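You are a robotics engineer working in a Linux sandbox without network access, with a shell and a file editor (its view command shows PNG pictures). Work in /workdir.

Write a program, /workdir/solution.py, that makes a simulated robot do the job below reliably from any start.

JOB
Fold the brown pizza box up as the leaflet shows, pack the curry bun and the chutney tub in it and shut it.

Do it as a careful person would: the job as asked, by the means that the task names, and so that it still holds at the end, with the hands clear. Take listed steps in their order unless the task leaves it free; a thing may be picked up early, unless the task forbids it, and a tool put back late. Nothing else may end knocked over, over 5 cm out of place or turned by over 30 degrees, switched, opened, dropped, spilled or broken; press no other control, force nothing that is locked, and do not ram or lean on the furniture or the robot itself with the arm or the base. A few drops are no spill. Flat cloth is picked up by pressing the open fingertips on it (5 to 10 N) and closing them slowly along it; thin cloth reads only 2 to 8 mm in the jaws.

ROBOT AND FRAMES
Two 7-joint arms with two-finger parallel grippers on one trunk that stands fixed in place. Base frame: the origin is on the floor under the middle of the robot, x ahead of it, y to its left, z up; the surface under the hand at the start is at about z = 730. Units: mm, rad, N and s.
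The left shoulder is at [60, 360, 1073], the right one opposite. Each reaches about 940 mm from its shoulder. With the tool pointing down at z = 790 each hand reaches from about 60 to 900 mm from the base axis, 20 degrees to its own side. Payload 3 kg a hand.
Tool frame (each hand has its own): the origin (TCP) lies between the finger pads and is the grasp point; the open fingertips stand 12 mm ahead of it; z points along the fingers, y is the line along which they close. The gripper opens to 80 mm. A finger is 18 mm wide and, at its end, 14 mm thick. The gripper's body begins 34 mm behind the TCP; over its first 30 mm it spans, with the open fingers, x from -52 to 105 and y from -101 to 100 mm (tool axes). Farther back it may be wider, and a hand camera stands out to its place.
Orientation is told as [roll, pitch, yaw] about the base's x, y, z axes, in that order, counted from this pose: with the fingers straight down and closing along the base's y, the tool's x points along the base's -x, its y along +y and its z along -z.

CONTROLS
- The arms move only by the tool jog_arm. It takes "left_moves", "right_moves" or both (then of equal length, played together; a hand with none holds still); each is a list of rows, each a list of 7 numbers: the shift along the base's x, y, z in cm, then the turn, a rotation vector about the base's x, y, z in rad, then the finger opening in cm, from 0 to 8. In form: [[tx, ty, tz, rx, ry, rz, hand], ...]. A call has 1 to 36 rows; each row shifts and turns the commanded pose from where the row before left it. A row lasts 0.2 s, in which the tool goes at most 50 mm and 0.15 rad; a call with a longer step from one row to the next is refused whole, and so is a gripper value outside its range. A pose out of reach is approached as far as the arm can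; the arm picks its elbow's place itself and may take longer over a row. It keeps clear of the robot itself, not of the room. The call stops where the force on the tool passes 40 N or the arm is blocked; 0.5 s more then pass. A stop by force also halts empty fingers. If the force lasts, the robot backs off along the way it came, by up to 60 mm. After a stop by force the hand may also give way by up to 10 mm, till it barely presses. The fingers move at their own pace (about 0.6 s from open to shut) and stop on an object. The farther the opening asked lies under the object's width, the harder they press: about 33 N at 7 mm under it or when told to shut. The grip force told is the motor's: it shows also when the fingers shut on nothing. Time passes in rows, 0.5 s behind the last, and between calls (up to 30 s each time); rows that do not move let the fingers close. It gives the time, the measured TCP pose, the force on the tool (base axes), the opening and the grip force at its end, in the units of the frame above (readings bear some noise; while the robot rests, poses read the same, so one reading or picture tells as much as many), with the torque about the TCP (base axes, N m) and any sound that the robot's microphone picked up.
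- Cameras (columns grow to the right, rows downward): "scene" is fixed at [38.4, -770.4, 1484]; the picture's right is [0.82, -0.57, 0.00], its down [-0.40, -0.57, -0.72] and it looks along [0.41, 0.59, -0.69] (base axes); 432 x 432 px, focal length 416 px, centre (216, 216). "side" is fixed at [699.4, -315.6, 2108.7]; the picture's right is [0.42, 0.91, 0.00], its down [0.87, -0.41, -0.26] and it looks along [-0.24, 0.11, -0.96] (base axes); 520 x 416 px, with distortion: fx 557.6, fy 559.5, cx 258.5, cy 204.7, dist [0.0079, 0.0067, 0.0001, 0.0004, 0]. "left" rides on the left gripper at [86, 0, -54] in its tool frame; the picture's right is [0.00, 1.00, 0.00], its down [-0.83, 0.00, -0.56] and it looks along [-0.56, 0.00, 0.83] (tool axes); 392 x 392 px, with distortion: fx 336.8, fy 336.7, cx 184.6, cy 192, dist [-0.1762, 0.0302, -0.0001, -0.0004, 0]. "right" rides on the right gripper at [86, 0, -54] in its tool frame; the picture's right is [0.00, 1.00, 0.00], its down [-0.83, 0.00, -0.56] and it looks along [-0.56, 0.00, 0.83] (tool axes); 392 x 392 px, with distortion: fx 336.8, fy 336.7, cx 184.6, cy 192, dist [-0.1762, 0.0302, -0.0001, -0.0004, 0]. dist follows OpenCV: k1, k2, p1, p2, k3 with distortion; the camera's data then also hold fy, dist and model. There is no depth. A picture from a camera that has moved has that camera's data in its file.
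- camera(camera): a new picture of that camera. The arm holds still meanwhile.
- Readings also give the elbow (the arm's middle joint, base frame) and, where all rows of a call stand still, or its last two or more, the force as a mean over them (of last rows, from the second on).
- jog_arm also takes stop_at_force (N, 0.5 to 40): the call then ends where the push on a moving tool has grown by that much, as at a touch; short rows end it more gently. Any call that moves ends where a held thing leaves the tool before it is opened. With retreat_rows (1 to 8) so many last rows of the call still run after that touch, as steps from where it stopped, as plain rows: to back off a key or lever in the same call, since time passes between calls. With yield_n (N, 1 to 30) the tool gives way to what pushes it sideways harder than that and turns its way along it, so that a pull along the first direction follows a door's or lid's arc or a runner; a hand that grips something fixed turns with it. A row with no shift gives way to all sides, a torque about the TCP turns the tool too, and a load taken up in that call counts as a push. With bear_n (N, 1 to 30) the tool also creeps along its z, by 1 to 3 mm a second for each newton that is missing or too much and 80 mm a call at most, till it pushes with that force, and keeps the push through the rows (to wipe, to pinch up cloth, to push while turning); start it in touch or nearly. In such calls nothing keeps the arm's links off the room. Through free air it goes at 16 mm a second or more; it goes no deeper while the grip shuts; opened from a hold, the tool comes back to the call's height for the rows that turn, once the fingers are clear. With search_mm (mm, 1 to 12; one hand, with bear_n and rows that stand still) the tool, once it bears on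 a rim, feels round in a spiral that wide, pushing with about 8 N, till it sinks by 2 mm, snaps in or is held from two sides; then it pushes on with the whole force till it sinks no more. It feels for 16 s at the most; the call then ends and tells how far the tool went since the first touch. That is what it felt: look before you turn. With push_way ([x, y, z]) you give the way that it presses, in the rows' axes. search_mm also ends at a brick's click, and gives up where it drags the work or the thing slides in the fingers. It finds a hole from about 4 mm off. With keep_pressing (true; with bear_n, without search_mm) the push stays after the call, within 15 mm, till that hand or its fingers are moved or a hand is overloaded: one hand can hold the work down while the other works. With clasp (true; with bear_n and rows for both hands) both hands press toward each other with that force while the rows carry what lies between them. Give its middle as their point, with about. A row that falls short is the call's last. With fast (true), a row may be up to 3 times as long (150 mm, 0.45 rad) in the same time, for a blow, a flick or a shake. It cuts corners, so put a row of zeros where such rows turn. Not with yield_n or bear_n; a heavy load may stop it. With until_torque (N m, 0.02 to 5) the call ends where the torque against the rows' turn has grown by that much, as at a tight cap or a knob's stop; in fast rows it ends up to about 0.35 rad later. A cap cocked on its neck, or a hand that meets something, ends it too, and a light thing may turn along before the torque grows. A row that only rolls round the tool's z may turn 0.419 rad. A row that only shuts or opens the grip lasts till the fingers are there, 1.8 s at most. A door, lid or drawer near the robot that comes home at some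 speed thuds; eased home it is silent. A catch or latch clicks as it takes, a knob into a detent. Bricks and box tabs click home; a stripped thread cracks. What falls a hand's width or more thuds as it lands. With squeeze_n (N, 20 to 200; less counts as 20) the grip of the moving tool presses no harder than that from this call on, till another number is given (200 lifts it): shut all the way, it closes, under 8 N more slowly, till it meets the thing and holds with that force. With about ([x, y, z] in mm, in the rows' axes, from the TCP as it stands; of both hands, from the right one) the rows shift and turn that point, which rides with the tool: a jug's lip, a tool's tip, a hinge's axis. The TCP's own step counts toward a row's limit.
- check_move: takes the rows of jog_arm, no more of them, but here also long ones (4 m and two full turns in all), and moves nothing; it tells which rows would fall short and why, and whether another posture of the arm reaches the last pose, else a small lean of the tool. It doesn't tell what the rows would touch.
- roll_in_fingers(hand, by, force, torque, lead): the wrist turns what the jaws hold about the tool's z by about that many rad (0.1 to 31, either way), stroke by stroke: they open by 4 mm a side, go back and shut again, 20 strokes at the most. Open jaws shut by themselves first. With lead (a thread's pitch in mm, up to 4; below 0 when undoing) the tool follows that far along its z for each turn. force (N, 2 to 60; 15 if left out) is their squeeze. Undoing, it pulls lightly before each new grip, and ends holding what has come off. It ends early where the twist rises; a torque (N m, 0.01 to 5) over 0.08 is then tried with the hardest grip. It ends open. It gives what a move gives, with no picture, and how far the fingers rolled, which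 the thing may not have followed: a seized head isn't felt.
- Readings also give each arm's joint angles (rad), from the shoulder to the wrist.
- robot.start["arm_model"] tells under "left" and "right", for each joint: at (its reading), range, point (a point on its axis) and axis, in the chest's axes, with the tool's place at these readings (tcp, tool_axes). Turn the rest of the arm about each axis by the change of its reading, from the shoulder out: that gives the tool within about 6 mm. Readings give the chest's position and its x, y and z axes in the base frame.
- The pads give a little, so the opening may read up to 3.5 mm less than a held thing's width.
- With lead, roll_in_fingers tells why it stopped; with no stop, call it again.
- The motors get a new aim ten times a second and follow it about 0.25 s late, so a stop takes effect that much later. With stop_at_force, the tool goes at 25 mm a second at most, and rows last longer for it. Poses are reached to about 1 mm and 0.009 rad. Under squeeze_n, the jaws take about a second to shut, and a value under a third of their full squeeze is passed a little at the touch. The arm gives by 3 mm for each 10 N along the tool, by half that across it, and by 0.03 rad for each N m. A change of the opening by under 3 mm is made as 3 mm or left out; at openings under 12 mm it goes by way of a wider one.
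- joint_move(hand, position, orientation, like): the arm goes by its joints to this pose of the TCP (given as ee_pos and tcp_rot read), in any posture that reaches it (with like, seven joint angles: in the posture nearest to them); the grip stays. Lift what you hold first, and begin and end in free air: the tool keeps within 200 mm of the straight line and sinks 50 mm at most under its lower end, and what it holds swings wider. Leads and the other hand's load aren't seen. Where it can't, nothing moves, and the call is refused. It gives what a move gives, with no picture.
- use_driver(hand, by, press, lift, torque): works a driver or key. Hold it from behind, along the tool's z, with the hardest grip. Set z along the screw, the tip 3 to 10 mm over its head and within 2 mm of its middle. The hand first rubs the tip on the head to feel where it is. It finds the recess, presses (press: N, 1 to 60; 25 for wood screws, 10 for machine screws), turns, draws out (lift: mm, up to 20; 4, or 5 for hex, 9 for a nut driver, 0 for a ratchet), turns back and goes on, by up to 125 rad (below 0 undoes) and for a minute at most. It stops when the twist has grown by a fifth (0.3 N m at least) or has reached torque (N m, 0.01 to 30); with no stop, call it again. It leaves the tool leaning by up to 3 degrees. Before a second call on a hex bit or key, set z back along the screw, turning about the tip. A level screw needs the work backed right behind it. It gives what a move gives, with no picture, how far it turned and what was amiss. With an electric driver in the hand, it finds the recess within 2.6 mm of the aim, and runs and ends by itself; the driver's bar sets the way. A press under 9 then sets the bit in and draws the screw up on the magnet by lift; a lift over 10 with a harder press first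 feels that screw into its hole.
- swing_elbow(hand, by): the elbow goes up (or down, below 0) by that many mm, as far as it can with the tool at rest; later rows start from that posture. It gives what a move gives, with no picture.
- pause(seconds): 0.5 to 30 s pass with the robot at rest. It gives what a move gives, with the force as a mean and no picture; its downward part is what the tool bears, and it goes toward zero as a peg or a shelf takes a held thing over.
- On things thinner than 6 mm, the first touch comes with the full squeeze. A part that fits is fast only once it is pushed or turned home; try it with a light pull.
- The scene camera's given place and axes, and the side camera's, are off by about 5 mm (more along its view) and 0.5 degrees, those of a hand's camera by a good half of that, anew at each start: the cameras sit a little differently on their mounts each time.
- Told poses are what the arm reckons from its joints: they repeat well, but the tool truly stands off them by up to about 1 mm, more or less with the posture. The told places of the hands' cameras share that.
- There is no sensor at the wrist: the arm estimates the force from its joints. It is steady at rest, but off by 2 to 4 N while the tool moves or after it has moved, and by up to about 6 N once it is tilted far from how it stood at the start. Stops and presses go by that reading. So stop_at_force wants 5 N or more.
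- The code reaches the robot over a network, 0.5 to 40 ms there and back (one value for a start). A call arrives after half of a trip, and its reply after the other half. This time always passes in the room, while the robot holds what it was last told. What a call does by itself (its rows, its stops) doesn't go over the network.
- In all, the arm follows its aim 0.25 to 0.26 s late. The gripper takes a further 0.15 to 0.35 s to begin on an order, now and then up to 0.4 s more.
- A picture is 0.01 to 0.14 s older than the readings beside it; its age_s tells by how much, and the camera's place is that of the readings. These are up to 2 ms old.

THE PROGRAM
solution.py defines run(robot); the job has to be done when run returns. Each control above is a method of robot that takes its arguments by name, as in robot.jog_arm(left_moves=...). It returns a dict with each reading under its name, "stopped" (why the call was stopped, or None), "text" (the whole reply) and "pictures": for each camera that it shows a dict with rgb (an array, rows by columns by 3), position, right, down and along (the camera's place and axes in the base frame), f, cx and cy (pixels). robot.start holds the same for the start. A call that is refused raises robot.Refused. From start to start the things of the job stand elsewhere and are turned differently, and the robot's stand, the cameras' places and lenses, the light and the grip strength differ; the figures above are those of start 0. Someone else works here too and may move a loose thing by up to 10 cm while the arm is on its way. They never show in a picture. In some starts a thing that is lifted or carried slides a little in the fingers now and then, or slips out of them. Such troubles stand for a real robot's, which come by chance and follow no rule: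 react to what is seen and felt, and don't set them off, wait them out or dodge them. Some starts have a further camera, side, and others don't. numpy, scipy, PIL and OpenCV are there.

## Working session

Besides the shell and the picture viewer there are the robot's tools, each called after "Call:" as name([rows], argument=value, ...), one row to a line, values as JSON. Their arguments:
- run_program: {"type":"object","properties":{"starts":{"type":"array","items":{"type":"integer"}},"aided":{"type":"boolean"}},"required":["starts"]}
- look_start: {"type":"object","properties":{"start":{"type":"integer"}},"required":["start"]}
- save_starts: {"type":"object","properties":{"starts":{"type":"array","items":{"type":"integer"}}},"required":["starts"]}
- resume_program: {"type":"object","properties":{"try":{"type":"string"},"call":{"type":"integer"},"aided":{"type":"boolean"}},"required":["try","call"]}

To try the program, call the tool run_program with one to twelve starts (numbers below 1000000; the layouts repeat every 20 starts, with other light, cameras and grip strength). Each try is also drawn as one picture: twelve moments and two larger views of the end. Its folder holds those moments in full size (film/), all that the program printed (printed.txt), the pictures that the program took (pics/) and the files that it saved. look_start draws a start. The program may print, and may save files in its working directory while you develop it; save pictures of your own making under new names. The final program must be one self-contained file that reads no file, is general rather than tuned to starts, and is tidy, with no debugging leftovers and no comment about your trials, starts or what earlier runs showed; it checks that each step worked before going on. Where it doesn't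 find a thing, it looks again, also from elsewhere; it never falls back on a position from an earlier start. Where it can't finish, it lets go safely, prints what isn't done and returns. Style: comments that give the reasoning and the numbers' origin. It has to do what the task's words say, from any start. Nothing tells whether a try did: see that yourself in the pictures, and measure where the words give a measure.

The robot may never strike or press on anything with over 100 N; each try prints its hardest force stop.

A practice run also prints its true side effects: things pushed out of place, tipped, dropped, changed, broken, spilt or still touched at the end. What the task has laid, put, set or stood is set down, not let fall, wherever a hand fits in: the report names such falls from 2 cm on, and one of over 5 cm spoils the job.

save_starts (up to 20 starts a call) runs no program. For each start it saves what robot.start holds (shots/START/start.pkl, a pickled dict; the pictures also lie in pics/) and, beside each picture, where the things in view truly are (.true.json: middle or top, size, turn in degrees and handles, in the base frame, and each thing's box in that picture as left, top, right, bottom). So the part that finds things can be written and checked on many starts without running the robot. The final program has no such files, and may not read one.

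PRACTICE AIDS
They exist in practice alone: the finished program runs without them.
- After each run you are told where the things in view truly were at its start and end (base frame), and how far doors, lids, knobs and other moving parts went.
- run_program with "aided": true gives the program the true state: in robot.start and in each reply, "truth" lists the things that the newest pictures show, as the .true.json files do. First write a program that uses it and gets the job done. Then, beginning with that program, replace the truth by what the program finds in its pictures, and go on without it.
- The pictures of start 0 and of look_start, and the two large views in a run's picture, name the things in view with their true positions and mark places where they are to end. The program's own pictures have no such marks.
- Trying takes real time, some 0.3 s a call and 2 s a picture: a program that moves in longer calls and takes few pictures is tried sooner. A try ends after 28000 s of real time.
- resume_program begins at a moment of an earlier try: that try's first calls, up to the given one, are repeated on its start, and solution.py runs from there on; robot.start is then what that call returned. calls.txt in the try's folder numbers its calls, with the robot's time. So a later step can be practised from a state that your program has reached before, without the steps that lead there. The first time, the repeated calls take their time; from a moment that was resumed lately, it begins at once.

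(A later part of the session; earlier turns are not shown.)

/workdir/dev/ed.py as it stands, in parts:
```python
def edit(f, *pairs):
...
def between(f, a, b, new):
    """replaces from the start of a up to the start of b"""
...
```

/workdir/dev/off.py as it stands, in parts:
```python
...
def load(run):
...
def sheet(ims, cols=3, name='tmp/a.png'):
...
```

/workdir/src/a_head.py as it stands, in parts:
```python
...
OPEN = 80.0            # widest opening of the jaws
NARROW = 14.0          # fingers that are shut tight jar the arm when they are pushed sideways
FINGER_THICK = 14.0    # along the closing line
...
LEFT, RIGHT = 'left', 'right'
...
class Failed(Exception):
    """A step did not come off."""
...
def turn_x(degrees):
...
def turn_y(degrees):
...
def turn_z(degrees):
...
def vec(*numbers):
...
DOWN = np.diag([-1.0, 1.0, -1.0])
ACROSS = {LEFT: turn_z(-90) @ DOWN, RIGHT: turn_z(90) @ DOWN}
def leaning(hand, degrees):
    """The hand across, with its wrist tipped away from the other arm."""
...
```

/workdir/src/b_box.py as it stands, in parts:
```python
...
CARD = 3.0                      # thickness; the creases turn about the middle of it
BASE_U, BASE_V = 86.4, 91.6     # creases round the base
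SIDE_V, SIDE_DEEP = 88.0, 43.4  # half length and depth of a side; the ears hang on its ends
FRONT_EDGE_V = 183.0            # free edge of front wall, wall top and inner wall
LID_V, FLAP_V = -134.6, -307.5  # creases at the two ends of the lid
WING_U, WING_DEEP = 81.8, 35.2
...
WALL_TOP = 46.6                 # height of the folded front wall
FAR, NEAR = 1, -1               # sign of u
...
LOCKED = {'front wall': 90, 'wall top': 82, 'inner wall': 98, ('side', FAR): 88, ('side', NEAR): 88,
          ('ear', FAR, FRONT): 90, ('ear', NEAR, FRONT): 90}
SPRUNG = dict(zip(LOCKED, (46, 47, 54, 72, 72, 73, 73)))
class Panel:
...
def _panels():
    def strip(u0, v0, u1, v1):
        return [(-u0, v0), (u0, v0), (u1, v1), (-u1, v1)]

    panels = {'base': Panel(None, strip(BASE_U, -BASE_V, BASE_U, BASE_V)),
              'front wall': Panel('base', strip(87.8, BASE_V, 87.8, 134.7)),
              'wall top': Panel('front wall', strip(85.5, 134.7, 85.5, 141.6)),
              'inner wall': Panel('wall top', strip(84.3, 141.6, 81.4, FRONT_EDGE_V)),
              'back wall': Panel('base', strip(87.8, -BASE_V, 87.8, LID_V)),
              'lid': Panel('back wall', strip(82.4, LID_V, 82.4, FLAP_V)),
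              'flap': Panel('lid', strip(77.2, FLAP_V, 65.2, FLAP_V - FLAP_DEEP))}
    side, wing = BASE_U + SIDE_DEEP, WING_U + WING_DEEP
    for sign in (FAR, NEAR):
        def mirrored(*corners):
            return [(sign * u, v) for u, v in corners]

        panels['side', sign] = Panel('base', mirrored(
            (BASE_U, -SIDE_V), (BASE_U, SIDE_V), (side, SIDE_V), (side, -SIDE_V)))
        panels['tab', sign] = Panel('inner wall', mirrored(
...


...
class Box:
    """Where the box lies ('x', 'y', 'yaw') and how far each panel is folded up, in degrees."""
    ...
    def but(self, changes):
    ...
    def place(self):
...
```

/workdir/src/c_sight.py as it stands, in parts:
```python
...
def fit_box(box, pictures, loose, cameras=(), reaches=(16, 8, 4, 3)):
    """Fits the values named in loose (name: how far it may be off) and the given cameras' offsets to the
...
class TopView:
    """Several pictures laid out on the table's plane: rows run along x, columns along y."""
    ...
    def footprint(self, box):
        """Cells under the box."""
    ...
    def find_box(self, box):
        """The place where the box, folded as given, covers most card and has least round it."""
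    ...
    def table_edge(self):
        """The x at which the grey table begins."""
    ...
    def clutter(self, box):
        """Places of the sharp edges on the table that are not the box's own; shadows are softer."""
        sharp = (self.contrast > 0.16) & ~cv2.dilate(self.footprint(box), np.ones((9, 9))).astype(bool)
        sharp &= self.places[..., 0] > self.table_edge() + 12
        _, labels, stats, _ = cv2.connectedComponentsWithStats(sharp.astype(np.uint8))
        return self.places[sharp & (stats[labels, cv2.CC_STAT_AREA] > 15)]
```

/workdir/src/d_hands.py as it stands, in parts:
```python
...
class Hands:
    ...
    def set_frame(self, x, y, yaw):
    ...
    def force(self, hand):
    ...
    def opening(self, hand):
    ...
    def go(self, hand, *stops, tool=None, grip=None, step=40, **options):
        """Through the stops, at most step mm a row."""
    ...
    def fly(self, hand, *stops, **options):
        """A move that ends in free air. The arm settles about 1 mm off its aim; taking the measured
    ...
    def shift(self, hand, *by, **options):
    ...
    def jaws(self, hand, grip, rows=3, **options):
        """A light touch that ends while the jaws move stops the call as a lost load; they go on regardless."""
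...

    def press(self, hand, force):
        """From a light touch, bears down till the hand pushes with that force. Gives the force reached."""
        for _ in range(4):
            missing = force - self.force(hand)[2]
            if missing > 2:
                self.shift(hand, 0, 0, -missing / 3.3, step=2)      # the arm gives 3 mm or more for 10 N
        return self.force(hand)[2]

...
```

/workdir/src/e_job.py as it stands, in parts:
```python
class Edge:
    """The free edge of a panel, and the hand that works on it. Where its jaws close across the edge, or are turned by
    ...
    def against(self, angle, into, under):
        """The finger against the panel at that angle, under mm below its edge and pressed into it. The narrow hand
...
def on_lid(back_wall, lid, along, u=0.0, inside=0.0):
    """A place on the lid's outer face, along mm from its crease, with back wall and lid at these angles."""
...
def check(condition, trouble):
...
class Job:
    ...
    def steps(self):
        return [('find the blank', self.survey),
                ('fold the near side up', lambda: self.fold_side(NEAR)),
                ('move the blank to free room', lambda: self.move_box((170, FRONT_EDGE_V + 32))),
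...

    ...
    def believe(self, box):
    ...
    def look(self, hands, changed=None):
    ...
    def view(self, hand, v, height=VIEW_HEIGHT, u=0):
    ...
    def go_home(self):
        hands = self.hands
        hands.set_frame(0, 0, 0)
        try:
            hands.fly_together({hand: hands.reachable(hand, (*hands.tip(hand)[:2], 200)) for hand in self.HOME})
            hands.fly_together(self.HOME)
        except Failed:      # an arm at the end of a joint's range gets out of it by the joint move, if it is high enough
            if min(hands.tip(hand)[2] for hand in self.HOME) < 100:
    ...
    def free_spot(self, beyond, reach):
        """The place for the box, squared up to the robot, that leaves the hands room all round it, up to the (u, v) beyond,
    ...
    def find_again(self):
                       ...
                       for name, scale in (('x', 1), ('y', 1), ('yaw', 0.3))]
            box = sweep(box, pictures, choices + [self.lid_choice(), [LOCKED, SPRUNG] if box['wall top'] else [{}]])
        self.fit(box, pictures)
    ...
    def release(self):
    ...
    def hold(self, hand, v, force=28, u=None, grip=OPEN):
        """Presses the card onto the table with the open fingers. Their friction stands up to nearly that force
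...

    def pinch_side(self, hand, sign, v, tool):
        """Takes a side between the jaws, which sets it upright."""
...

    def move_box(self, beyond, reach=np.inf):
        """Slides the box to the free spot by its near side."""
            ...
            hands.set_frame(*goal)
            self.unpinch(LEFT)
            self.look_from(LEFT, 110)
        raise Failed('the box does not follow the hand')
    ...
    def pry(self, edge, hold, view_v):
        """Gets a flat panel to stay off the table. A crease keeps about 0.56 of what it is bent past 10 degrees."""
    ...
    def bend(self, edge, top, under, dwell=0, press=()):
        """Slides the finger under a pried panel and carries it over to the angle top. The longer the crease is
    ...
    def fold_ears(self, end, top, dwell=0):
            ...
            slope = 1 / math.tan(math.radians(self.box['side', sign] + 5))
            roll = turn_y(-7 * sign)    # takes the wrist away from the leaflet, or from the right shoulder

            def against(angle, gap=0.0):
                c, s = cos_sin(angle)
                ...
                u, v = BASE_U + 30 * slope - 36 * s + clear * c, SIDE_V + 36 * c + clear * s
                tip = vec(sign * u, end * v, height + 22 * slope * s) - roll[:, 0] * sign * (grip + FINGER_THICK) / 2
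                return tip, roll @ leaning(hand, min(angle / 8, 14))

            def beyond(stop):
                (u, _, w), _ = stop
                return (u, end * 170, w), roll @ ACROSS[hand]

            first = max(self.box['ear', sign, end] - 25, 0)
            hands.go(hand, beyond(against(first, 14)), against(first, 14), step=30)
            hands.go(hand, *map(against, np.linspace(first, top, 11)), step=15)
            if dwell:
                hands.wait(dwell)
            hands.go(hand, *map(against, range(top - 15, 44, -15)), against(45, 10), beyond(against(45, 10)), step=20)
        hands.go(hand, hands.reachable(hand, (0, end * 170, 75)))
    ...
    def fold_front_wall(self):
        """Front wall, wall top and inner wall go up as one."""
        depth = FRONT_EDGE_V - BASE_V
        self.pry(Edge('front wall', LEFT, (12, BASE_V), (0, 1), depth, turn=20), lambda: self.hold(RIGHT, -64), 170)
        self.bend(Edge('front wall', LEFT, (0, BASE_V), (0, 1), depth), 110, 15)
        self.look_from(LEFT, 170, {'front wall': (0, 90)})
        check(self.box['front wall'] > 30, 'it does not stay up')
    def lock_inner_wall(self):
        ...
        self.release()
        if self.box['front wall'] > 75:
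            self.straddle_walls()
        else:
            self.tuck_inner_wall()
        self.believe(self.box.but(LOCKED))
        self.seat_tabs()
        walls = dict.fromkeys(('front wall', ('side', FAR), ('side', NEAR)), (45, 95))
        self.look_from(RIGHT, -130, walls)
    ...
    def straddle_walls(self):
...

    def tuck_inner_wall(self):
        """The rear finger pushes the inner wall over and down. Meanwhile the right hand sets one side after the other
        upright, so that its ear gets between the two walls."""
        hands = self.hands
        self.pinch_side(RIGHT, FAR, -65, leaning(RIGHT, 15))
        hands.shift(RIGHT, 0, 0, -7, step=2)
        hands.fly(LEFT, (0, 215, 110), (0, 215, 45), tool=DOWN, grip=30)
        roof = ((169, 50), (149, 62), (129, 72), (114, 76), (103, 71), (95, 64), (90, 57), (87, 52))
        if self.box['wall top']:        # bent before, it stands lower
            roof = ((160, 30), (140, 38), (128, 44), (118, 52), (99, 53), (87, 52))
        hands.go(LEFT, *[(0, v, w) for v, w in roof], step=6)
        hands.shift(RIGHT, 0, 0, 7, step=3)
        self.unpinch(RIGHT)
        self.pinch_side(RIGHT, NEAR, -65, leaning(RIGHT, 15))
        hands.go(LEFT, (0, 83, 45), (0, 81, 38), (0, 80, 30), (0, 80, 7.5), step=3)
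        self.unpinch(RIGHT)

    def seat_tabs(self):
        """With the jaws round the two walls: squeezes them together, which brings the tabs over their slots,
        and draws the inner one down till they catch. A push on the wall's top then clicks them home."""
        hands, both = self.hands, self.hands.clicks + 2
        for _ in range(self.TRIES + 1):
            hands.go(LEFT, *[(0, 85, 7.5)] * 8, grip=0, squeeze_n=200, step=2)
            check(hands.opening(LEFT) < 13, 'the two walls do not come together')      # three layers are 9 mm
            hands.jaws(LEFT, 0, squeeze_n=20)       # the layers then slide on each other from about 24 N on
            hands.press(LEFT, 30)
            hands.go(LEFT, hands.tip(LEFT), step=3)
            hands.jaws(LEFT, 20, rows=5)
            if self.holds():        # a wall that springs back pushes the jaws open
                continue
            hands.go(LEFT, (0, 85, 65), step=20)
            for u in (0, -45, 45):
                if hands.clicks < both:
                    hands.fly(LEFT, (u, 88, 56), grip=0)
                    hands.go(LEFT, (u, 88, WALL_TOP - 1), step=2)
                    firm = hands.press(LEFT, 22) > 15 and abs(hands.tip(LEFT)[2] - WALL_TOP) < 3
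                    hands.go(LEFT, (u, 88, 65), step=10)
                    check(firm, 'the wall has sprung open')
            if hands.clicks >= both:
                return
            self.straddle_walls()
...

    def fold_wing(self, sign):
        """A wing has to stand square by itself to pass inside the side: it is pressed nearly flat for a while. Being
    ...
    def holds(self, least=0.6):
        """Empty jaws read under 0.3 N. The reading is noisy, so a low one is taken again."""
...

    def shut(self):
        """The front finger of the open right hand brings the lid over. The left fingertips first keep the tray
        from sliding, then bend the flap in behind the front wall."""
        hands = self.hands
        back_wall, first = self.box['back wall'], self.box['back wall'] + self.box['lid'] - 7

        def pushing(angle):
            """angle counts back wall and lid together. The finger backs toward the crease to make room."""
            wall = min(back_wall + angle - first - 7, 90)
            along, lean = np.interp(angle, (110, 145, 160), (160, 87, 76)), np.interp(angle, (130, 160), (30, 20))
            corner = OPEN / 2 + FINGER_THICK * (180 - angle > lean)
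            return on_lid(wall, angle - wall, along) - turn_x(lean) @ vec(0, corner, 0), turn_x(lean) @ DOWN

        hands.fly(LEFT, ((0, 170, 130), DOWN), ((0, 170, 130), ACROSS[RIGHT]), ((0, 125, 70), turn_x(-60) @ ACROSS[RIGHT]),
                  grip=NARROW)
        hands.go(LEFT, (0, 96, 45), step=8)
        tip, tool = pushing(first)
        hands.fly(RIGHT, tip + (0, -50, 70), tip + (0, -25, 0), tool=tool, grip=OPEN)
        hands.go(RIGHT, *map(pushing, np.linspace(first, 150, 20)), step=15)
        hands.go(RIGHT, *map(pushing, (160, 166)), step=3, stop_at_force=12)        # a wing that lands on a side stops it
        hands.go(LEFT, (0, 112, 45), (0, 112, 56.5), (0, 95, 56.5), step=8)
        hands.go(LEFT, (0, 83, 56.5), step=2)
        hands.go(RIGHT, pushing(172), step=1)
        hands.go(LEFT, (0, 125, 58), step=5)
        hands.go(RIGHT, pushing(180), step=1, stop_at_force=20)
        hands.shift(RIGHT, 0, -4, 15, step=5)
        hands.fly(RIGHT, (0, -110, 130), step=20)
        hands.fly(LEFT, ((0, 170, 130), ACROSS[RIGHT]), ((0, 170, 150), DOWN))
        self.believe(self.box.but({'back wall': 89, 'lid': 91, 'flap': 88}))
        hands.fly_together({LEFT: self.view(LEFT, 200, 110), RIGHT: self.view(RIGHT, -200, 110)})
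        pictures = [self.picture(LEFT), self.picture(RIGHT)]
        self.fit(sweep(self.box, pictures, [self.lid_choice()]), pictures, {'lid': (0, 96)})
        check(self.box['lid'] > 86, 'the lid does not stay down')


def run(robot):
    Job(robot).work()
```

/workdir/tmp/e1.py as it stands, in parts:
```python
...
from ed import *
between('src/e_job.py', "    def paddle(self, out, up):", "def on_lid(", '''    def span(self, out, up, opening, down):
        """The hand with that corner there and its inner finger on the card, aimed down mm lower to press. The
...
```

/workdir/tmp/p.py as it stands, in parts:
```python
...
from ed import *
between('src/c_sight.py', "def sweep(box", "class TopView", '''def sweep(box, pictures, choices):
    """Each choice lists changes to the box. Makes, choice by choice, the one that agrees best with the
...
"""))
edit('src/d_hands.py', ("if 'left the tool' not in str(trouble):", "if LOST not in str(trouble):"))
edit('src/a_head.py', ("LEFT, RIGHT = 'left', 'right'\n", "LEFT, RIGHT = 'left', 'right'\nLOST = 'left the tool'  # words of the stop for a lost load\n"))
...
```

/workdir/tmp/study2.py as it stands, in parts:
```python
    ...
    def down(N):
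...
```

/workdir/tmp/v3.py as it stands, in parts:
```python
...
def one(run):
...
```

View /workdir/tmp/a.png

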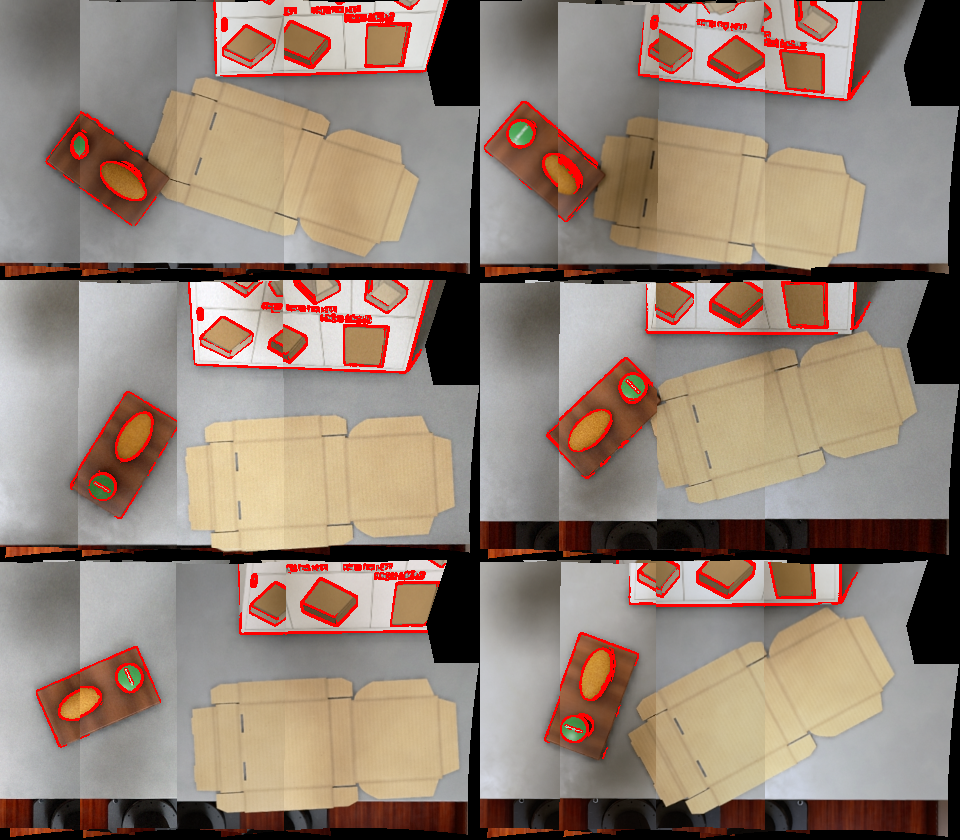

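```bash
cd /workdir; cat dev/ed.py; cat > tmp/e2.py <<'E'
exec(open('dev/ed.py').read())
edit('src/c_sight.py', [
('''        """Places of the sharp edges on the table that are not the box's own; shadows are softer."""
        sharp = (self.contrast > 0.16) & ~cv2.dilate(self.footprint(box), np.ones((9, 9))).astype(bool)
        sharp &= self.places[..., 0] > self.table_edge() + 12
        _, labels, stats, _ = cv2.connectedComponentsWithStats(sharp.astype(np.uint8))
        return self.places[sharp & (stats[labels, cv2.CC_STAT_AREA] > 15)]
''', '''        """Places on the table, other than the box's, that show a sharp edge or the board's red; shadows do neither."""
        other = (self.contrast > 0.16) | (self.rgb[..., 0] > 1.4 * self.rgb[..., 1] + 4)
        other &= ~cv2.dilate(self.footprint(box), np.ones((9, 9))).astype(bool)
        other &= self.places[..., 0] > self.table_edge() + 12
        _, labels, stats, _ = cv2.connectedComponentsWithStats(other.astype(np.uint8))
        return self.places[other & (stats[labels, cv2.CC_STAT_AREA] > 15)]
''')])
edit('src/b_box.py', [
("FRONT_EDGE_V = 183.0            # free edge of front wall, wall top and inner wall\n",
 "TOP_V, FRONT_EDGE_V = 134.7, 183.0      # crease of the wall top; free edge of the inner wall\n"),
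("strip(87.8, BASE_V, 87.8, 134.7)", "strip(87.8, BASE_V, 87.8, TOP_V)"),
("strip(85.5, 134.7, 85.5, 141.6)", "strip(85.5, TOP_V, 85.5, 141.6)")])
edit('src/d_hands.py', [
('''    def press(self, hand, force):
        """From a light touch, bears down till the hand pushes with that force. Gives the force reached."""
        for _ in range(4):
            missing = force - self.force(hand)[2]
            if missing > 2:
''', '''    def press(self, hand, force, enough=lambda: False):
        """From a light touch, bears down till the hand pushes with that force. Gives the force reached."""
        for _ in range(4):
            missing = force - self.force(hand)[2]
            if missing > 2 and not enough():
''')])
edit('src/e_job.py', [
("""                ('fold the near side up',""", """                ('draw the blank clear of the board', self.draw_clear),
                ('fold the near side up',"""),
("[LOCKED, SPRUNG] if box['wall top'] else [{}]", "[LOCKED, SPRUNG] if box['wall top'] > 30 else [{}]"),
("""            hands.set_frame(0, 0, 0)
            hands.go(LEFT, *[(turn_z(yaw) @ vec(-BASE_U, 0, 9) + (x, y, 0), turn_z(yaw) @ ACROSS[LEFT])
                             for x, y, yaw in np.linspace(start, goal, 13)[1:]], step=15)
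""", """            hands.set_frame(0, 0, 0)
            drawn_back = start[0], min(start[1], goal[1]), start[2]     # or a corner swings into the board
            hands.go(LEFT, *[(turn_z(yaw) @ vec(-BASE_U, 0, 9) + (x, y, 0), turn_z(yaw) @ ACROSS[LEFT])
                             for x, y, yaw in np.linspace(drawn_back, goal, 13)], step=15)
"""),
("            self.unpinch(LEFT)\n", "            self.unpinch(LEFT, NEAR, 0, ACROSS[LEFT])\n"),
("""            roll = turn_y(-7 * sign)    # takes the wrist away from the leaflet, or from the right shoulder

""", """
            def roll(angle):
                \"\"\"Takes the wrist away from the leaflet, or from the shoulder; less so over the other ear.\"\"\"
                return turn_y(-sign * np.interp(angle, (0, 60), (15, 7)))

"""),
("""                tip = vec(sign * u, end * v, height + 22 * slope * s) - roll[:, 0] * sign * (grip + FINGER_THICK) / 2
                return tip, roll @ leaning(hand, min(angle / 8, 14))

            def beyond(stop):
                (u, _, w), _ = stop
                return (u, end * 170, w), roll @ ACROSS[hand]

            first = max(self.box['ear', sign, end] - 25, 0)
            hands.go(hand, beyond(against(first, 14)), against(first, 14), step=30)
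""", """                finger = vec(sign * u, end * v, height + 22 * slope * s)
                return (finger - roll(angle)[:, 0] * sign * (grip + FINGER_THICK) / 2,
                        roll(angle) @ leaning(hand, min(angle / 8, 14)))

            def beyond(angle, gap):
                u, _, w = against(angle, gap)[0]
                return (u, end * 170, w), roll(angle) @ ACROSS[hand]

            first = max(self.box['ear', sign, end] - 25, 0)
            hands.go(hand, beyond(first, 14), against(first, 14), step=20)
"""),
("against(45, 10), beyond(against(45, 10)), step=20)", "against(45, 10), beyond(45, 10), step=20)"),
('''        """Front wall, wall top and inner wall go up as one."""
        depth = FRONT_EDGE_V - BASE_V
        self.pry(Edge('front wall', LEFT, (12, BASE_V), (0, 1), depth, turn=20), lambda: self.hold(RIGHT, -64), 170)
        self.bend(Edge('front wall', LEFT, (0, BASE_V), (0, 1), depth), 110, 15)
''', '''        """Lifted by its edge, the strip first gives at the wall top, whose creases are the softer ones."""
        edge = Edge('wall top', LEFT, (12, TOP_V), (0, 1), FRONT_EDGE_V - TOP_V, turn=20)      # between the tabs
        self.pry(edge, lambda: self.hold(RIGHT, -64), 170)
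        self.bend(Edge('front wall', LEFT, (0, BASE_V), (0, 1), FRONT_EDGE_V - BASE_V), 110, 15)
'''),
])
between('src/e_job.py', "    def pinch_side(", "    def move_box(", '''    @staticmethod
    def way_to_side(sign, v, tool):
        """Tipped, the hand keeps its wrist off the leaflet or its shoulder, and its outer finger passes higher."""
        tipped = turn_y(-10 * sign) @ tool
        return ((sign * 70, v, 52), tipped), ((sign * 90, v, 24), tipped), ((sign * 90, v, 14), tool)

    def pinch_side(self, hand, sign, v, tool):
        """Takes a side between the jaws, which sets it upright."""
        hands = self.hands
        hands.fly(hand, *self.way_to_side(sign, v, tool), grip=OPEN, step=20)
        hands.go(hand, (sign * 90, v, 9), (sign * BASE_U, v, 9), step=3)
        hands.jaws(hand, 0, rows=5, squeeze_n=35)
        check(1 < hands.opening(hand) < 8, 'the side is not between the jaws')

    def unpinch(self, hand, sign, v, tool):
        self.hands.jaws(hand, OPEN)
        self.hands.fly(hand, *self.way_to_side(sign, v, tool)[1::-1], step=20)

    def draw_clear(self):
        """An ear that rises hard by the board would take the board's edge along. The pads grip the card better than
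        the table does, so the flat blank follows a light press."""
        clutter = (self.room[0] - self.box.place[:2]) @ turn_z(self.box['yaw'])[:2, :2]
        if (np.abs(clutter - (-105, 110)) < 50).all(axis=1).any():
            self.hold(RIGHT, -53, force=12)
            self.hands.shift(RIGHT, *self.hands.axes.T @ (0, -25, 0), step=5)
            self.believe(self.box.but({'y': self.box['y'] - 25}))
            self.release()

''')
between('src/e_job.py', "    def tuck_inner_wall(", "    def fold_wing(", '''    def tuck_inner_wall(self):
        """The rear finger pushes the inner wall over and down. Meanwhile the right hand sets one side after the other
        upright, so that its ear gets between the two walls."""
        hands, grasp = self.hands, (-65, leaning(RIGHT, 15))
        hands.clicks = 0
        self.pinch_side(RIGHT, FAR, *grasp)
        hands.shift(RIGHT, 0, 0, -7, step=2)
        hands.fly(LEFT, (0, 215, 110), (0, 215, 45), tool=DOWN, grip=30)
        roof = ((169, 50), (149, 62), (129, 72), (114, 76), (103, 71), (95, 64), (90, 57), (87, 52))
        if self.box['wall top'] > 30:       # bent before, it stands lower
            roof = ((160, 30), (140, 38), (128, 44), (118, 52), (99, 53), (87, 52))
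        hands.go(LEFT, *[(0, v, w) for v, w in roof], step=6)
        hands.shift(RIGHT, 0, 0, 7, step=3)
        self.unpinch(RIGHT, FAR, *grasp)
        self.pinch_side(RIGHT, NEAR, *grasp)
        self.believe(self.box.but(LOCKED))
        hands.go(LEFT, (0, 83, 45), (0, 81, 38), (0, 80, 30), (0, 80, 7.5), step=3)
        self.unpinch(RIGHT, NEAR, *grasp)
        hands.fly(RIGHT, self.view(RIGHT, -150, 90))

    def seat_tabs(self):
        """With the jaws round the two walls: squeezes them together, which brings the tabs over their slots,
        and draws the inner one down till they catch. A push on the wall's top clicks them home if that did not."""
        hands = self.hands
        for _ in range(self.TRIES + 1):
            hands.go(LEFT, *[(0, 85, 7.5)] * 8, grip=0, squeeze_n=200, step=2)
            check(hands.opening(LEFT) < 13, 'the two walls do not come together')      # three layers are 9 mm
            hands.jaws(LEFT, 0, squeeze_n=20)       # the layers then slide on each other from about 24 N on
            hands.press(LEFT, 30, lambda: hands.clicks >= 2 or hands.tip(LEFT)[2] < CARD + 2)
            hands.go(LEFT, hands.tip(LEFT), step=3)
            hands.jaws(LEFT, 20, rows=5)
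            if self.holds():        # a wall that springs back pushes the jaws open
                continue
            hands.go(LEFT, (0, 85, 65), step=20)
            for u in (0, -45, 45):
                if hands.clicks < 2:
                    hands.fly(LEFT, (u, 88, 56), grip=0)
                    hands.go(LEFT, (u, 88, WALL_TOP - 1), step=2)
                    firm = hands.press(LEFT, 22) > 15 and abs(hands.tip(LEFT)[2] - WALL_TOP) < 3
                    hands.go(LEFT, (u, 88, 65), step=10)
                    check(firm, 'the wall has sprung open')
            if hands.clicks >= 2:
                return
            self.straddle_walls()
        raise Failed('the tabs do not click home')

''')
edit('src/e_job.py', [
('''        if self.box['front wall'] > 75:
            self.straddle_walls()
        else:
            self.tuck_inner_wall()
        self.believe(self.box.but(LOCKED))
        self.seat_tabs()
''', '''        if self.box['front wall'] < 75:
            self.tuck_inner_wall()
            self.seat_tabs()
        elif self.hands.clicks < 2:
            self.straddle_walls()
            self.seat_tabs()
''')])
between('src/e_job.py', "    def shut(", "def run(", '''    def shut(self):
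        """The front finger of the open right hand brings the lid over, while the left fingertips keep the tray from
        sliding. It stays over the lid till that is seen to stay down: a lid that springs open again is hard to shut."""
        hands = self.hands
        back_wall, first = self.box['back wall'], self.box['back wall'] + self.box['lid'] - 7

        def pushing(angle):
            """angle counts back wall and lid together. The finger backs toward the crease to make room."""
            wall = min(back_wall + angle - first - 7, 90)
            along, lean = np.interp(angle, (110, 145, 160), (160, 87, 76)), np.interp(angle, (130, 160), (30, 20))
            corner = OPEN / 2 + FINGER_THICK * (180 - angle > lean)
            return on_lid(wall, angle - wall, along) - turn_x(lean) @ vec(0, corner, 0), turn_x(lean) @ DOWN

        hands.fly(LEFT, ((0, 170, 130), DOWN), ((0, 170, 130), ACROSS[RIGHT]),
                  ((0, 125, 70), turn_x(-60) @ ACROSS[RIGHT]), grip=NARROW)
        hands.go(LEFT, (0, 96, 45), step=8)
        tip, tool = pushing(first)
        hands.fly(RIGHT, tip + (0, -50, 70), tip + (0, -25, 0), tool=tool, grip=OPEN)
        hands.go(RIGHT, *map(pushing, np.linspace(first, 150, 20)), step=15, stop_at_force=20)
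        hands.fly(RIGHT, pushing(160), step=3, stop_at_force=12)        # a wing that lands on a side stops it
        hands.go(LEFT, (0, 122, 45), step=10)
        for _ in range(self.TRIES):
            try:
                self.tuck_flap(pushing)
            except Failed as trouble:
                print(f'The lid does not go down: {trouble}')
            hands.fly(RIGHT, pushing(160), step=5)
            hands.fly(LEFT, (0, 135, hands.tip(LEFT)[2]), (0, 150, 130), step=20)
            self.believe(self.box.but({'back wall': 89, 'lid': 91, 'flap': 88}))
            self.look((LEFT, RIGHT), {'lid': (64, 96)})
            if self.box['back wall'] + self.box['lid'] > 172:
                hands.fly(RIGHT, (0, -110, 150), step=20)
                return
        raise Failed('the lid does not stay down')

    def tuck_flap(self, pushing):
        """With the lid 12 degrees short of level the flap's edge is 6 to 10 mm over the front wall. The left fingertips,
        whose upper corner stands 8 mm higher than their middle, bend it in from there till it is behind the wall."""
        hands = self.hands
        hands.fly(LEFT, (0, 122, 62), step=20)
        for angle in (164, 168):
            hands.fly(RIGHT, pushing(angle), step=3, stop_at_force=12)
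        hands.go(LEFT, (0, 100, 61), (0, 83, 57.5), step=3)
        hands.go(RIGHT, pushing(172), step=1, stop_at_force=12)
        hands.go(LEFT, (0, 125, 59), step=5)
        hands.go(RIGHT, pushing(180), step=1, stop_at_force=20)


''')
E
python3 tmp/e2.py && ./mk tries=3 && cat > tmp/v1.py <<'E'
exec(open('dev/off.py').read())
for f in ('d_hands', 'e_job'): exec(open(f'src/{f}.py').read())
ims = []
seen = {}
for d in sorted(glob.glob('runs/0[89]*')):
    if os.path.exists(d + '/state_find_the_blank.pkl'): seen[int(d.split('start')[1]) % 20] = d[5:]
for k, run in sorted(seen.items()):
    S, cams = load(run); P = [d['P'] for d in S[:4]]
    top = TopView(P); box = fit_box(top.find_box(Box()), P, {'x': 20, 'y': 20, 'yaw': 5})[0]
    im = np.clip(top.rgb, 0, 255).astype(np.uint8); c = top.clutter(box); ij = ((c - top.CORNER) / top.CELL).astype(int); im[ij[:, 0], ij[:, 1]] = (255, 0, 0)
    ims.append(cv2.resize(np.ascontiguousarray(im[50:330, 90:570][::-1, ::-1]), None, fx=.62, fy=.62, interpolation=cv2.INTER_AREA))
    own = (c - box.place[:2]) @ turn_z(box['yaw'])[:2, :2]
    J = Job.__new__(Job); J.box = box; J.room = c, top.table_edge()
    print(k, run, box.place.round(), (np.abs(own - (-105, 110)) < 50).all(axis=1).any(), J.free_spot((170, 215), 9999).round(), J.free_spot((152, 137), 775).round())
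sheet(ims, 4)
E
python3 tmp/v1.py
```

```text
def edit(f, *pairs):
    f = '/workdir/' + f; s = open(f).read()
    for a, b in pairs:
        assert s.count(a) == 1, (s.count(a), a)
        s = s.replace(a, b)
    open(f, 'w').write(s)
def between(f, a, b, new):
    """replaces from the start of a up to the start of b"""
    f = '/workdir/' + f; s = open(f).read(); assert s.count(a) == 1, (s.count(a), a)
    i = s.index(a); j = s.index(b, i + 1); open(f, 'w').write(s[:i] + new + s[j:])
092_start25 [ 445.57 -152.64  -17.98] nearest to near ear 2.6792865668312578
092_start23 [376.33 -83.65  -9.07] nearest to near ear 68.97737278851031
089_start30 [ 352.62 -223.19    3.38] nearest to near ear 164.83799448347648
092_start34 [ 468.38 -187.42   15.18] nearest to near ear 141.86419194750616
092_start40 [ 388.32 -232.93    3.07] nearest to near ear 210.7677298898896
089_start39 [ 424.29 -156.79   28.22] nearest to near ear 181.30747379208398Traceback (most recent call last):
  File "/workdir/tmp/e2.py", line 2, in <module>
    edit('src/c_sight.py', [
    ~~~~^^^^^^^^^^^^^^^^^^^^
    ('''        """Places of the sharp edges on the table that are not the box's own; shadows are softer."""
    ^^^^^^^^^^^^^^^^^^^^^^^^^^^^^^^^^^^^^^^^^^^^^^^^^^^^^^^^^^^^^^^^^^^^^^^^^^^^^^^^^^^^^^^^^^^^^^^^^^^^^^^^
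    ...<9 lines>...
            return self.places[other & (stats[labels, cv2.CC_STAT_AREA] > 15)]
            ^^^^^^^^^^^^^^^^^^^^^^^^^^^^^^^^^^^^^^^^^^^^^^^^^^^^^^^^^^^^^^^^^^
    ''')])
    ^^^^^^
  File "<string>", line 3, in edit
ValueError: not enough values to unpack (expected 2, got 1)
```

View /workdir/tmp/a.png

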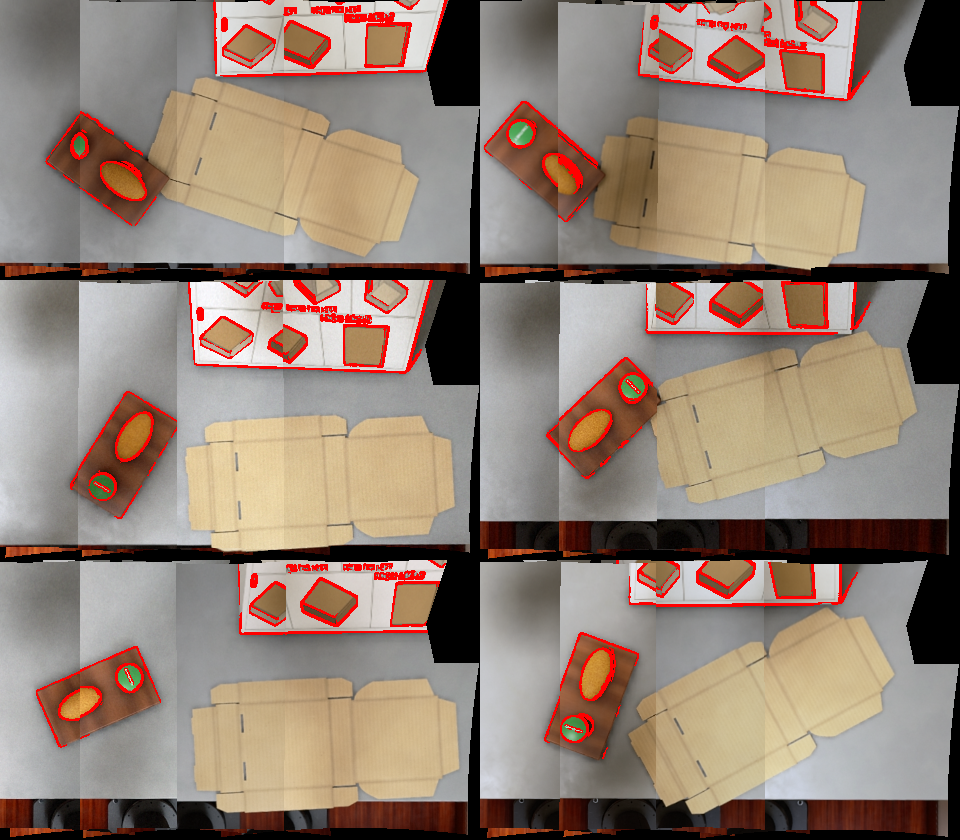

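```bash
cd /workdir; sed -i 's/    for a, b in pairs:/    for a, b in (pairs[0] if isinstance(pairs[0], list) else pairs):/' dev/ed.py; python3 tmp/e2.py && ./mk tries=3; cat > tmp/v1.py <<'E'
exec(open('dev/off.py').read())
for f in ('d_hands', 'e_job'): exec(open(f'src/{f}.py').read())
ims = []
seen = {}
for d in sorted(glob.glob('runs/0[89]*')):
    if os.path.exists(d + '/state_find_the_blank.pkl'): seen[int(d.split('start')[1]) % 20] = d[5:]
for k, run in sorted(seen.items()):
    S, cams = load(run); P = [d['P'] for d in S[:4]]
    top = TopView(P); box = fit_box(top.find_box(Box()), P, {'x': 20, 'y': 20, 'yaw': 5})[0]
    im = np.clip(top.rgb, 0, 255).astype(np.uint8); c = top.clutter(box); ij = ((c - top.CORNER) / top.CELL).astype(int); im[ij[:, 0], ij[:, 1]] = (255, 0, 0)
    ims.append(cv2.resize(np.ascontiguousarray(im[50:330, 90:570][::-1, ::-1]), None, fx=.62, fy=.62, interpolation=cv2.INTER_AREA))
    own = (c - box.place[:2]) @ turn_z(box['yaw'])[:2, :2]
    J = Job.__new__(Job); J.box = box; J.room = c, top.table_edge()
    print(k, run, box.place.round(), (np.abs(own - (-105, 110)) < 50).all(axis=1).any(), J.free_spot((170, 215), 9999).round(), J.free_spot((152, 137), 775).round())
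sheet(ims, 4)
E
python3 tmp/v1.py
```

```text
0 092_start40 [ 388. -233.    3.] False [ 437. -198.] [ 392. -123.]
1 092_start21 [466. -12. -33.] False [442. -32.] [442. -12.]
2 092_start22 [ 470. -207.   10.] False [ 440. -122.] [440. -77.]
3 092_start23 [376. -84.  -9.] False [ 385. -114.] [405. -74.]
4 089_start24 [ 442. -194.   -3.] False [ 438. -209.] [433. -94.]
5 092_start25 [ 446. -153.  -18.] True [ 435. -193.] [ 405. -113.]
6 089_start26 [ 567. -229.  -39.] False [ 485. -189.] [485. -74.]
7 092_start27 [ 523. -159.   -1.] False [439. -74.] [439. -74.]
8 092_start28 [ 420. -156.   -8.] False [ 439. -171.] [429. -96.]
9 092_start29 [ 463. -158.   -3.] False [ 437. -148.] [442. -73.]
10 089_start30 [ 353. -223.    3.] False [ 400. -233.] [ 380. -133.]
11 092_start31 [ 431. -170.   12.] False [ 400. -115.] [415. -75.]
13 089_start33 [513. -41. -37.] True [439. -71.] [439. -41.]
14 092_start34 [ 468. -187.   15.] False [ 440. -227.] [ 385. -122.]
15 089_start35 [ 417. -199.    6.] False [ 390. -149.] [415. -74.]
17 092_start37 [ 454. -225.   11.] False [ 441. -205.] [ 431. -100.]
18 092_start58 [425.  35.   2.] False [395.  10.] [410.  35.]
19 089_start39 [ 424. -157.   28.] False [ 442. -197.] [ 402. -112.]
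```

View /workdir/tmp/a.png

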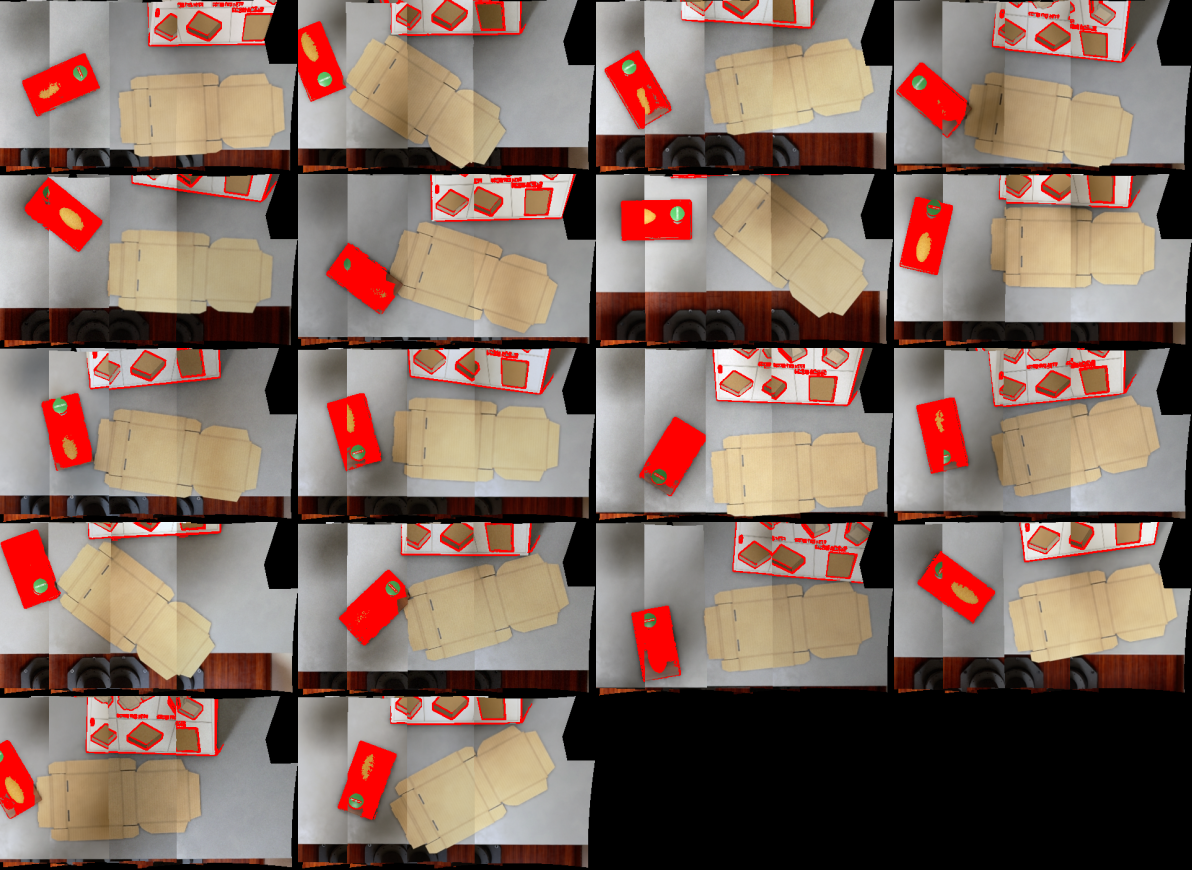

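Call:
run_program(starts=[43,50,51,55,78,45,47,32,36,53,59,44], aided=true)

```text
start 43: the program ran to its end; ended at 280 s after 167 calls; force stops 3, the hardest at 40 N; side effects: none; picture: runs/094_start43/film.png
truly, at the start (base frame, mm): brown pizza box middle [376.0, -83.0, 731.0], turned 171.0 degrees; curry bun middle [407.0, 176.0, 757.0], turned 140.0 degrees; brown pizza box inside top [376.0, -85.0, 733.0], turned 171.0 degrees; chutney tub middle [478.0, 260.0, 757.0], turned 140.0 degrees; pizza box leaflet middle [676.0, -199.0, 863.0], turned -96.0 degrees; serving board middle [433.0, 206.0, 736.0], turned 140.0 degrees; brown pizza box left side middle [483.0, -100.0, 731.0], turned to -0.0 degrees (shut 90.0, open 0.0); brown pizza box left back ear middle [465.0, -211.0, 731.0], turned to 0.0 degrees (shut 90.0, open 0.0); brown pizza box inner wall middle [401.0, 78.0, 731.0], turned to 0.0 degrees (shut 90.0, open 0.0); brown pizza box left front ear middle [501.0, 14.0, 732.0], turned to -0.0 degrees (shut 90.0, open 0.0); hand mill leaflet middle [927.0, -370.0, 863.0], turned -90.0 degrees; brown pizza box left lid wing middle [438.0, -320.0, 731.0], turned to 0.0 degrees (shut 90.0, open 0.0); brown pizza box wall top middle [398.0, 54.0, 731.0], turned to -0.0 degrees (shut 90.0, open 0.0); brown pizza box front wall middle [394.0, 29.0, 732.0], turned to -0.0 degrees (shut 90.0, open 0.0); brown pizza box back wall middle [358.0, -195.0, 731.0], turned to 0.0 degrees (shut 90.0, open 0.0); lunch jar leaflet middle [927.0, 70.0, 863.0], turned -90.0 degrees
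truly, at the end (base frame, mm): brown pizza box middle [385.0, -113.0, 731.0], turned -179.0 degrees; curry bun middle [355.0, 110.0, 754.0], turned 148.0 degrees; brown pizza box inside top [385.0, -115.0, 733.0], turned -179.0 degrees; chutney tub middle [410.0, 120.0, 756.0], turned 88.0 degrees; brown pizza box left back ear middle [459.0, -205.0, 760.0], turned to 76.3 degrees (shut 90.0, open 0.0); brown pizza box right back ear middle [314.0, -209.0, 760.0], turned to 75.0 degrees (shut 90.0, open 0.0); brown pizza box back wall middle [387.0, -226.0, 732.0], turned to 0.1 degrees (shut 90.0, open 0.0); brown pizza box inner wall middle [381.0, 50.0, 732.0], turned to -0.1 degrees (shut 90.0, open 0.0); brown pizza box wall top middle [382.0, 25.0, 732.0], turned to 0.1 degrees (shut 90.0, open 0.0); brown pizza box right front ear middle [307.0, -9.0, 759.0], turned to 49.7 degrees (shut 90.0, open 0.0); brown pizza box front wall middle [382.0, 0.0, 732.0], turned to 0.0 degrees (shut 90.0, open 0.0); serving board middle [444.0, 198.0, 736.0], turned 143.0 degrees; brown pizza box lid middle [389.0, -334.0, 732.0], turned to -0.1 degrees (shut 90.0, open 0.0); brown pizza box left side middle [479.0, -111.0, 752.0], turned to 67.9 degrees (shut 90.0, open 0.0); brown pizza box right side middle [290.0, -115.0, 751.0], turned to 67.2 degrees (shut 90.0, open 0.0); brown pizza box left front ear middle [458.0, -6.0, 759.0], turned to 50.1 degrees (shut 90.0, open 0.0)
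truly, parts that move: brown pizza box left side turns from 90 (shut) to 0 (open) degrees: -0 at the start, -0 to 116.9 on the way, 67.9 at the end; brown pizza box left back ear turns from 90 (shut) to 0 (open) degrees: 0 at the start, 0 to 151.3 on the way, 76.3 at the end; brown pizza box inner wall turns from 90 (shut) to 0 (open) degrees: 0 at the start, -0.1 to 0 on the way, -0.1 at the end; brown pizza box left front ear turns from 90 (shut) to 0 (open) degrees: -0 at the start, -0 to 102.7 on the way, 50.1 at the end; brown pizza box left lid wing turns from 90 (shut) to 0 (open) degrees: 0 at the start, 0 to 0 on the way, 0 at the end; brown pizza box wall top turns from 90 (shut) to 0 (open) degrees: -0 at the start, -0 to 0.3 on the way, 0.1 at the end; brown pizza box front wall turns from 90 (shut) to 0 (open) degrees: -0 at the start, -0 to 0.2 on the way, 0 at the end; brown pizza box back wall turns from 90 (shut) to 0 (open) degrees: 0 at the start, -0.2 to 0.3 on the way, 0.1 at the end
Could not fold the front wall up: stopped in row 7 (left hand): the force on the tool passed its limit at 40 N (the readings are from after the stop); the commanded pose is now the measured one
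Could not fold the front wall up: stopped in row 9 (left hand): the force on the tool passed its limit at 40 N (the readings are from after the stop); the commanded pose is now the measured one
Could not fold the front wall up: stopped in row 7 (left hand): the force on the tool passed its limit at 40 N (the readings are from after the stop); the commanded pose is now the measured one
Not done: fold the front wall up; lock the inner wall; set the back ears; bring the lid within reach; fold the near wing; fold the far wing; fold the flap; raise back wall and lid; pack the curry bun; pack the chutney tub; shut the box

start 50: the program ran to its end; ended at 745 s after 393 calls; force stops 0; side effects: none; picture: runs/094_start50/film.png
truly, at the start (base frame, mm): brown pizza box middle [353.0, -227.0, 731.0], turned -177.0 degrees; curry bun middle [443.0, 68.0, 757.0], turned -122.0 degrees; brown pizza box inside top [353.0, -229.0, 733.0], turned -177.0 degrees; chutney tub middle [349.0, 126.0, 756.0], turned -122.0 degrees; pizza box leaflet middle [674.0, -271.0, 863.0], turned -92.0 degrees; brown pizza box left back ear middle [467.0, -334.0, 731.0], turned to 0.0 degrees (shut 90.0, open 0.0); brown pizza box left lid wing middle [464.0, -446.0, 731.0], turned to 0.0 degrees (shut 90.0, open 0.0); brown pizza box left side middle [461.0, -221.0, 731.0], turned to 0.0 degrees (shut 90.0, open 0.0); brown pizza box back wall middle [359.0, -340.0, 731.0], turned to -0.0 degrees (shut 90.0, open 0.0); brown pizza box lid middle [365.0, -448.0, 731.0], turned to 0.0 degrees (shut 90.0, open 0.0); serving board middle [409.0, 89.0, 736.0], turned -122.0 degrees; brown pizza box lid flap middle [371.0, -551.0, 731.0], turned to 0.0 degrees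 (shut 90.0, open 0.0); brown pizza box left front ear middle [454.0, -106.0, 731.0], turned to -0.0 degrees (shut 90.0, open 0.0); brown pizza box right back ear middle [251.0, -346.0, 731.0], turned to 0.0 degrees (shut 90.0, open 0.0); brown pizza box right lid wing middle [267.0, -457.0, 731.0], turned to 0.0 degrees (shut 90.0, open 0.0); brown pizza box inner wall middle [344.0, -65.0, 731.0], turned to 0.0 degrees (shut 90.0, open 0.0)
truly, at the end (base frame, mm): brown pizza box middle [377.0, -130.0, 731.0], turned -179.0 degrees; curry bun middle [353.0, -138.0, 748.0], turned -178.0 degrees; brown pizza box inside top [377.0, -132.0, 733.0], turned -179.0 degrees; chutney tub middle [418.0, -136.0, 747.0], turned -122.0 degrees; brown pizza box wall top middle [375.0, -42.0, 775.0], turned to 81.6 degrees (shut 90.0, open 0.0); brown pizza box front wall middle [375.0, -38.0, 753.0], turned to 89.4 degrees (shut 90.0, open 0.0); brown pizza box lid flap middle [376.0, -50.0, 758.0], turned to 86.8 degrees (shut 90.0, open 0.0); brown pizza box inner wall middle [376.0, -45.0, 754.0], turned to 97.4 degrees (shut 90.0, open 0.0); brown pizza box back wall middle [379.0, -223.0, 753.0], turned to 87.2 degrees (shut 90.0, open 0.0); brown pizza box right front ear middle [316.0, -43.0, 753.0], turned to 89.5 degrees (shut 90.0, open 0.0); brown pizza box left front ear middle [435.0, -41.0, 753.0], turned to 89.5 degrees (shut 90.0, open 0.0); serving board middle [409.0, 89.0, 736.0], turned -122.0 degrees; brown pizza box right back ear middle [317.0, -219.0, 753.0], turned to 90.5 degrees (shut 90.0, open 0.0); brown pizza box left back ear middle [442.0, -217.0, 753.0], turned to 90.6 degrees (shut 90.0, open 0.0); brown pizza box lid middle [377.0, -137.0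, 775.0], turned to 92.7 degrees (shut 90.0, open 0.0); brown pizza box right lid wing middle [297.0, -136.0, 758.0], turned to 96.2 degrees (shut 90.0, open 0.0)
truly, parts that move: brown pizza box left back ear turns from 90 (shut) to 0 (open) degrees: 0 at the start, 0 to 161.8 on the way, 90.6 at the end; brown pizza box left lid wing turns from 90 (shut) to 0 (open) degrees: 0 at the start, 0 to 157.2 on the way, 89.9 at the end; brown pizza box left side turns from 90 (shut) to 0 (open) degrees: 0 at the start, 0 to 116.2 on the way, 89 at the end; brown pizza box back wall turns from 90 (shut) to 0 (open) degrees: -0 at the start, -0.8 to 90.8 on the way, 87.2 at the end; brown pizza box lid turns from 90 (shut) to 0 (open) degrees: 0 at the start, -1 to 92.7 on the way, 92.7 at the end; brown pizza box lid flap turns from 90 (shut) to 0 (open) degrees: 0 at the start, -0.1 to 142.4 on the way, 86.8 at the end; brown pizza box left front ear turns from 90 (shut) to 0 (open) degrees: -0 at the start, -0 to 102.9 on the way, 89.5 at the end; brown pizza box right back ear turns from 90 (shut) to 0 (open) degrees: 0 at the start, 0 to 166.6 on the way, 90.5 at the end
The lid does not go down: stopped in row 6 (right hand): the force on the tool changed by as much as was asked; the commanded pose now lies on the row's line, as far along as the tool got
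The box is folded, packed and shut.

start 51: the program ran to its end; ended at 744 s after 388 calls; force stops 0; side effects: none; picture: runs/094_start51/film.png
truly, at the start (base frame, mm): brown pizza box middle [431.0, -168.0, 731.0], turned -168.0 degrees; curry bun middle [510.0, 194.0, 757.0], turned -77.0 degrees; brown pizza box inside top [431.0, -170.0, 733.0], turned -168.0 degrees; chutney tub middle [403.0, 170.0, 756.0], turned -77.0 degrees; pizza box leaflet middle [684.0, -182.0, 863.0], turned -84.0 degrees; brown pizza box left back ear middle [560.0, -255.0, 731.0], turned to 0.0 degrees (shut 90.0, open 0.0); brown pizza box left lid wing middle [574.0, -366.0, 731.0], turned to 0.0 degrees (shut 90.0, open 0.0); serving board middle [471.0, 185.0, 736.0], turned -77.0 degrees; brown pizza box left side middle [537.0, -145.0, 731.0], turned to 0.0 degrees (shut 90.0, open 0.0); brown pizza box back wall middle [455.0, -279.0, 731.0], turned to -0.0 degrees (shut 90.0, open 0.0); brown pizza box lid middle [477.0, -384.0, 731.0], turned to 0.0 degrees (shut 90.0, open 0.0); hand mill leaflet middle [927.0, -370.0, 863.0], turned -90.0 degrees; lunch jar leaflet middle [927.0, 70.0, 863.0], turned -90.0 degrees; brown pizza box lid flap middle [499.0, -486.0, 731.0], turned to 0.0 degrees (shut 90.0, open 0.0); brown pizza box right lid wing middle [382.0, -408.0, 731.0], turned to 0.0 degrees (shut 90.0, open 0.0); brown pizza box left front ear middle [512.0, -33.0, 731.0], turned to -0.0 degrees (shut 90.0, open 0.0)
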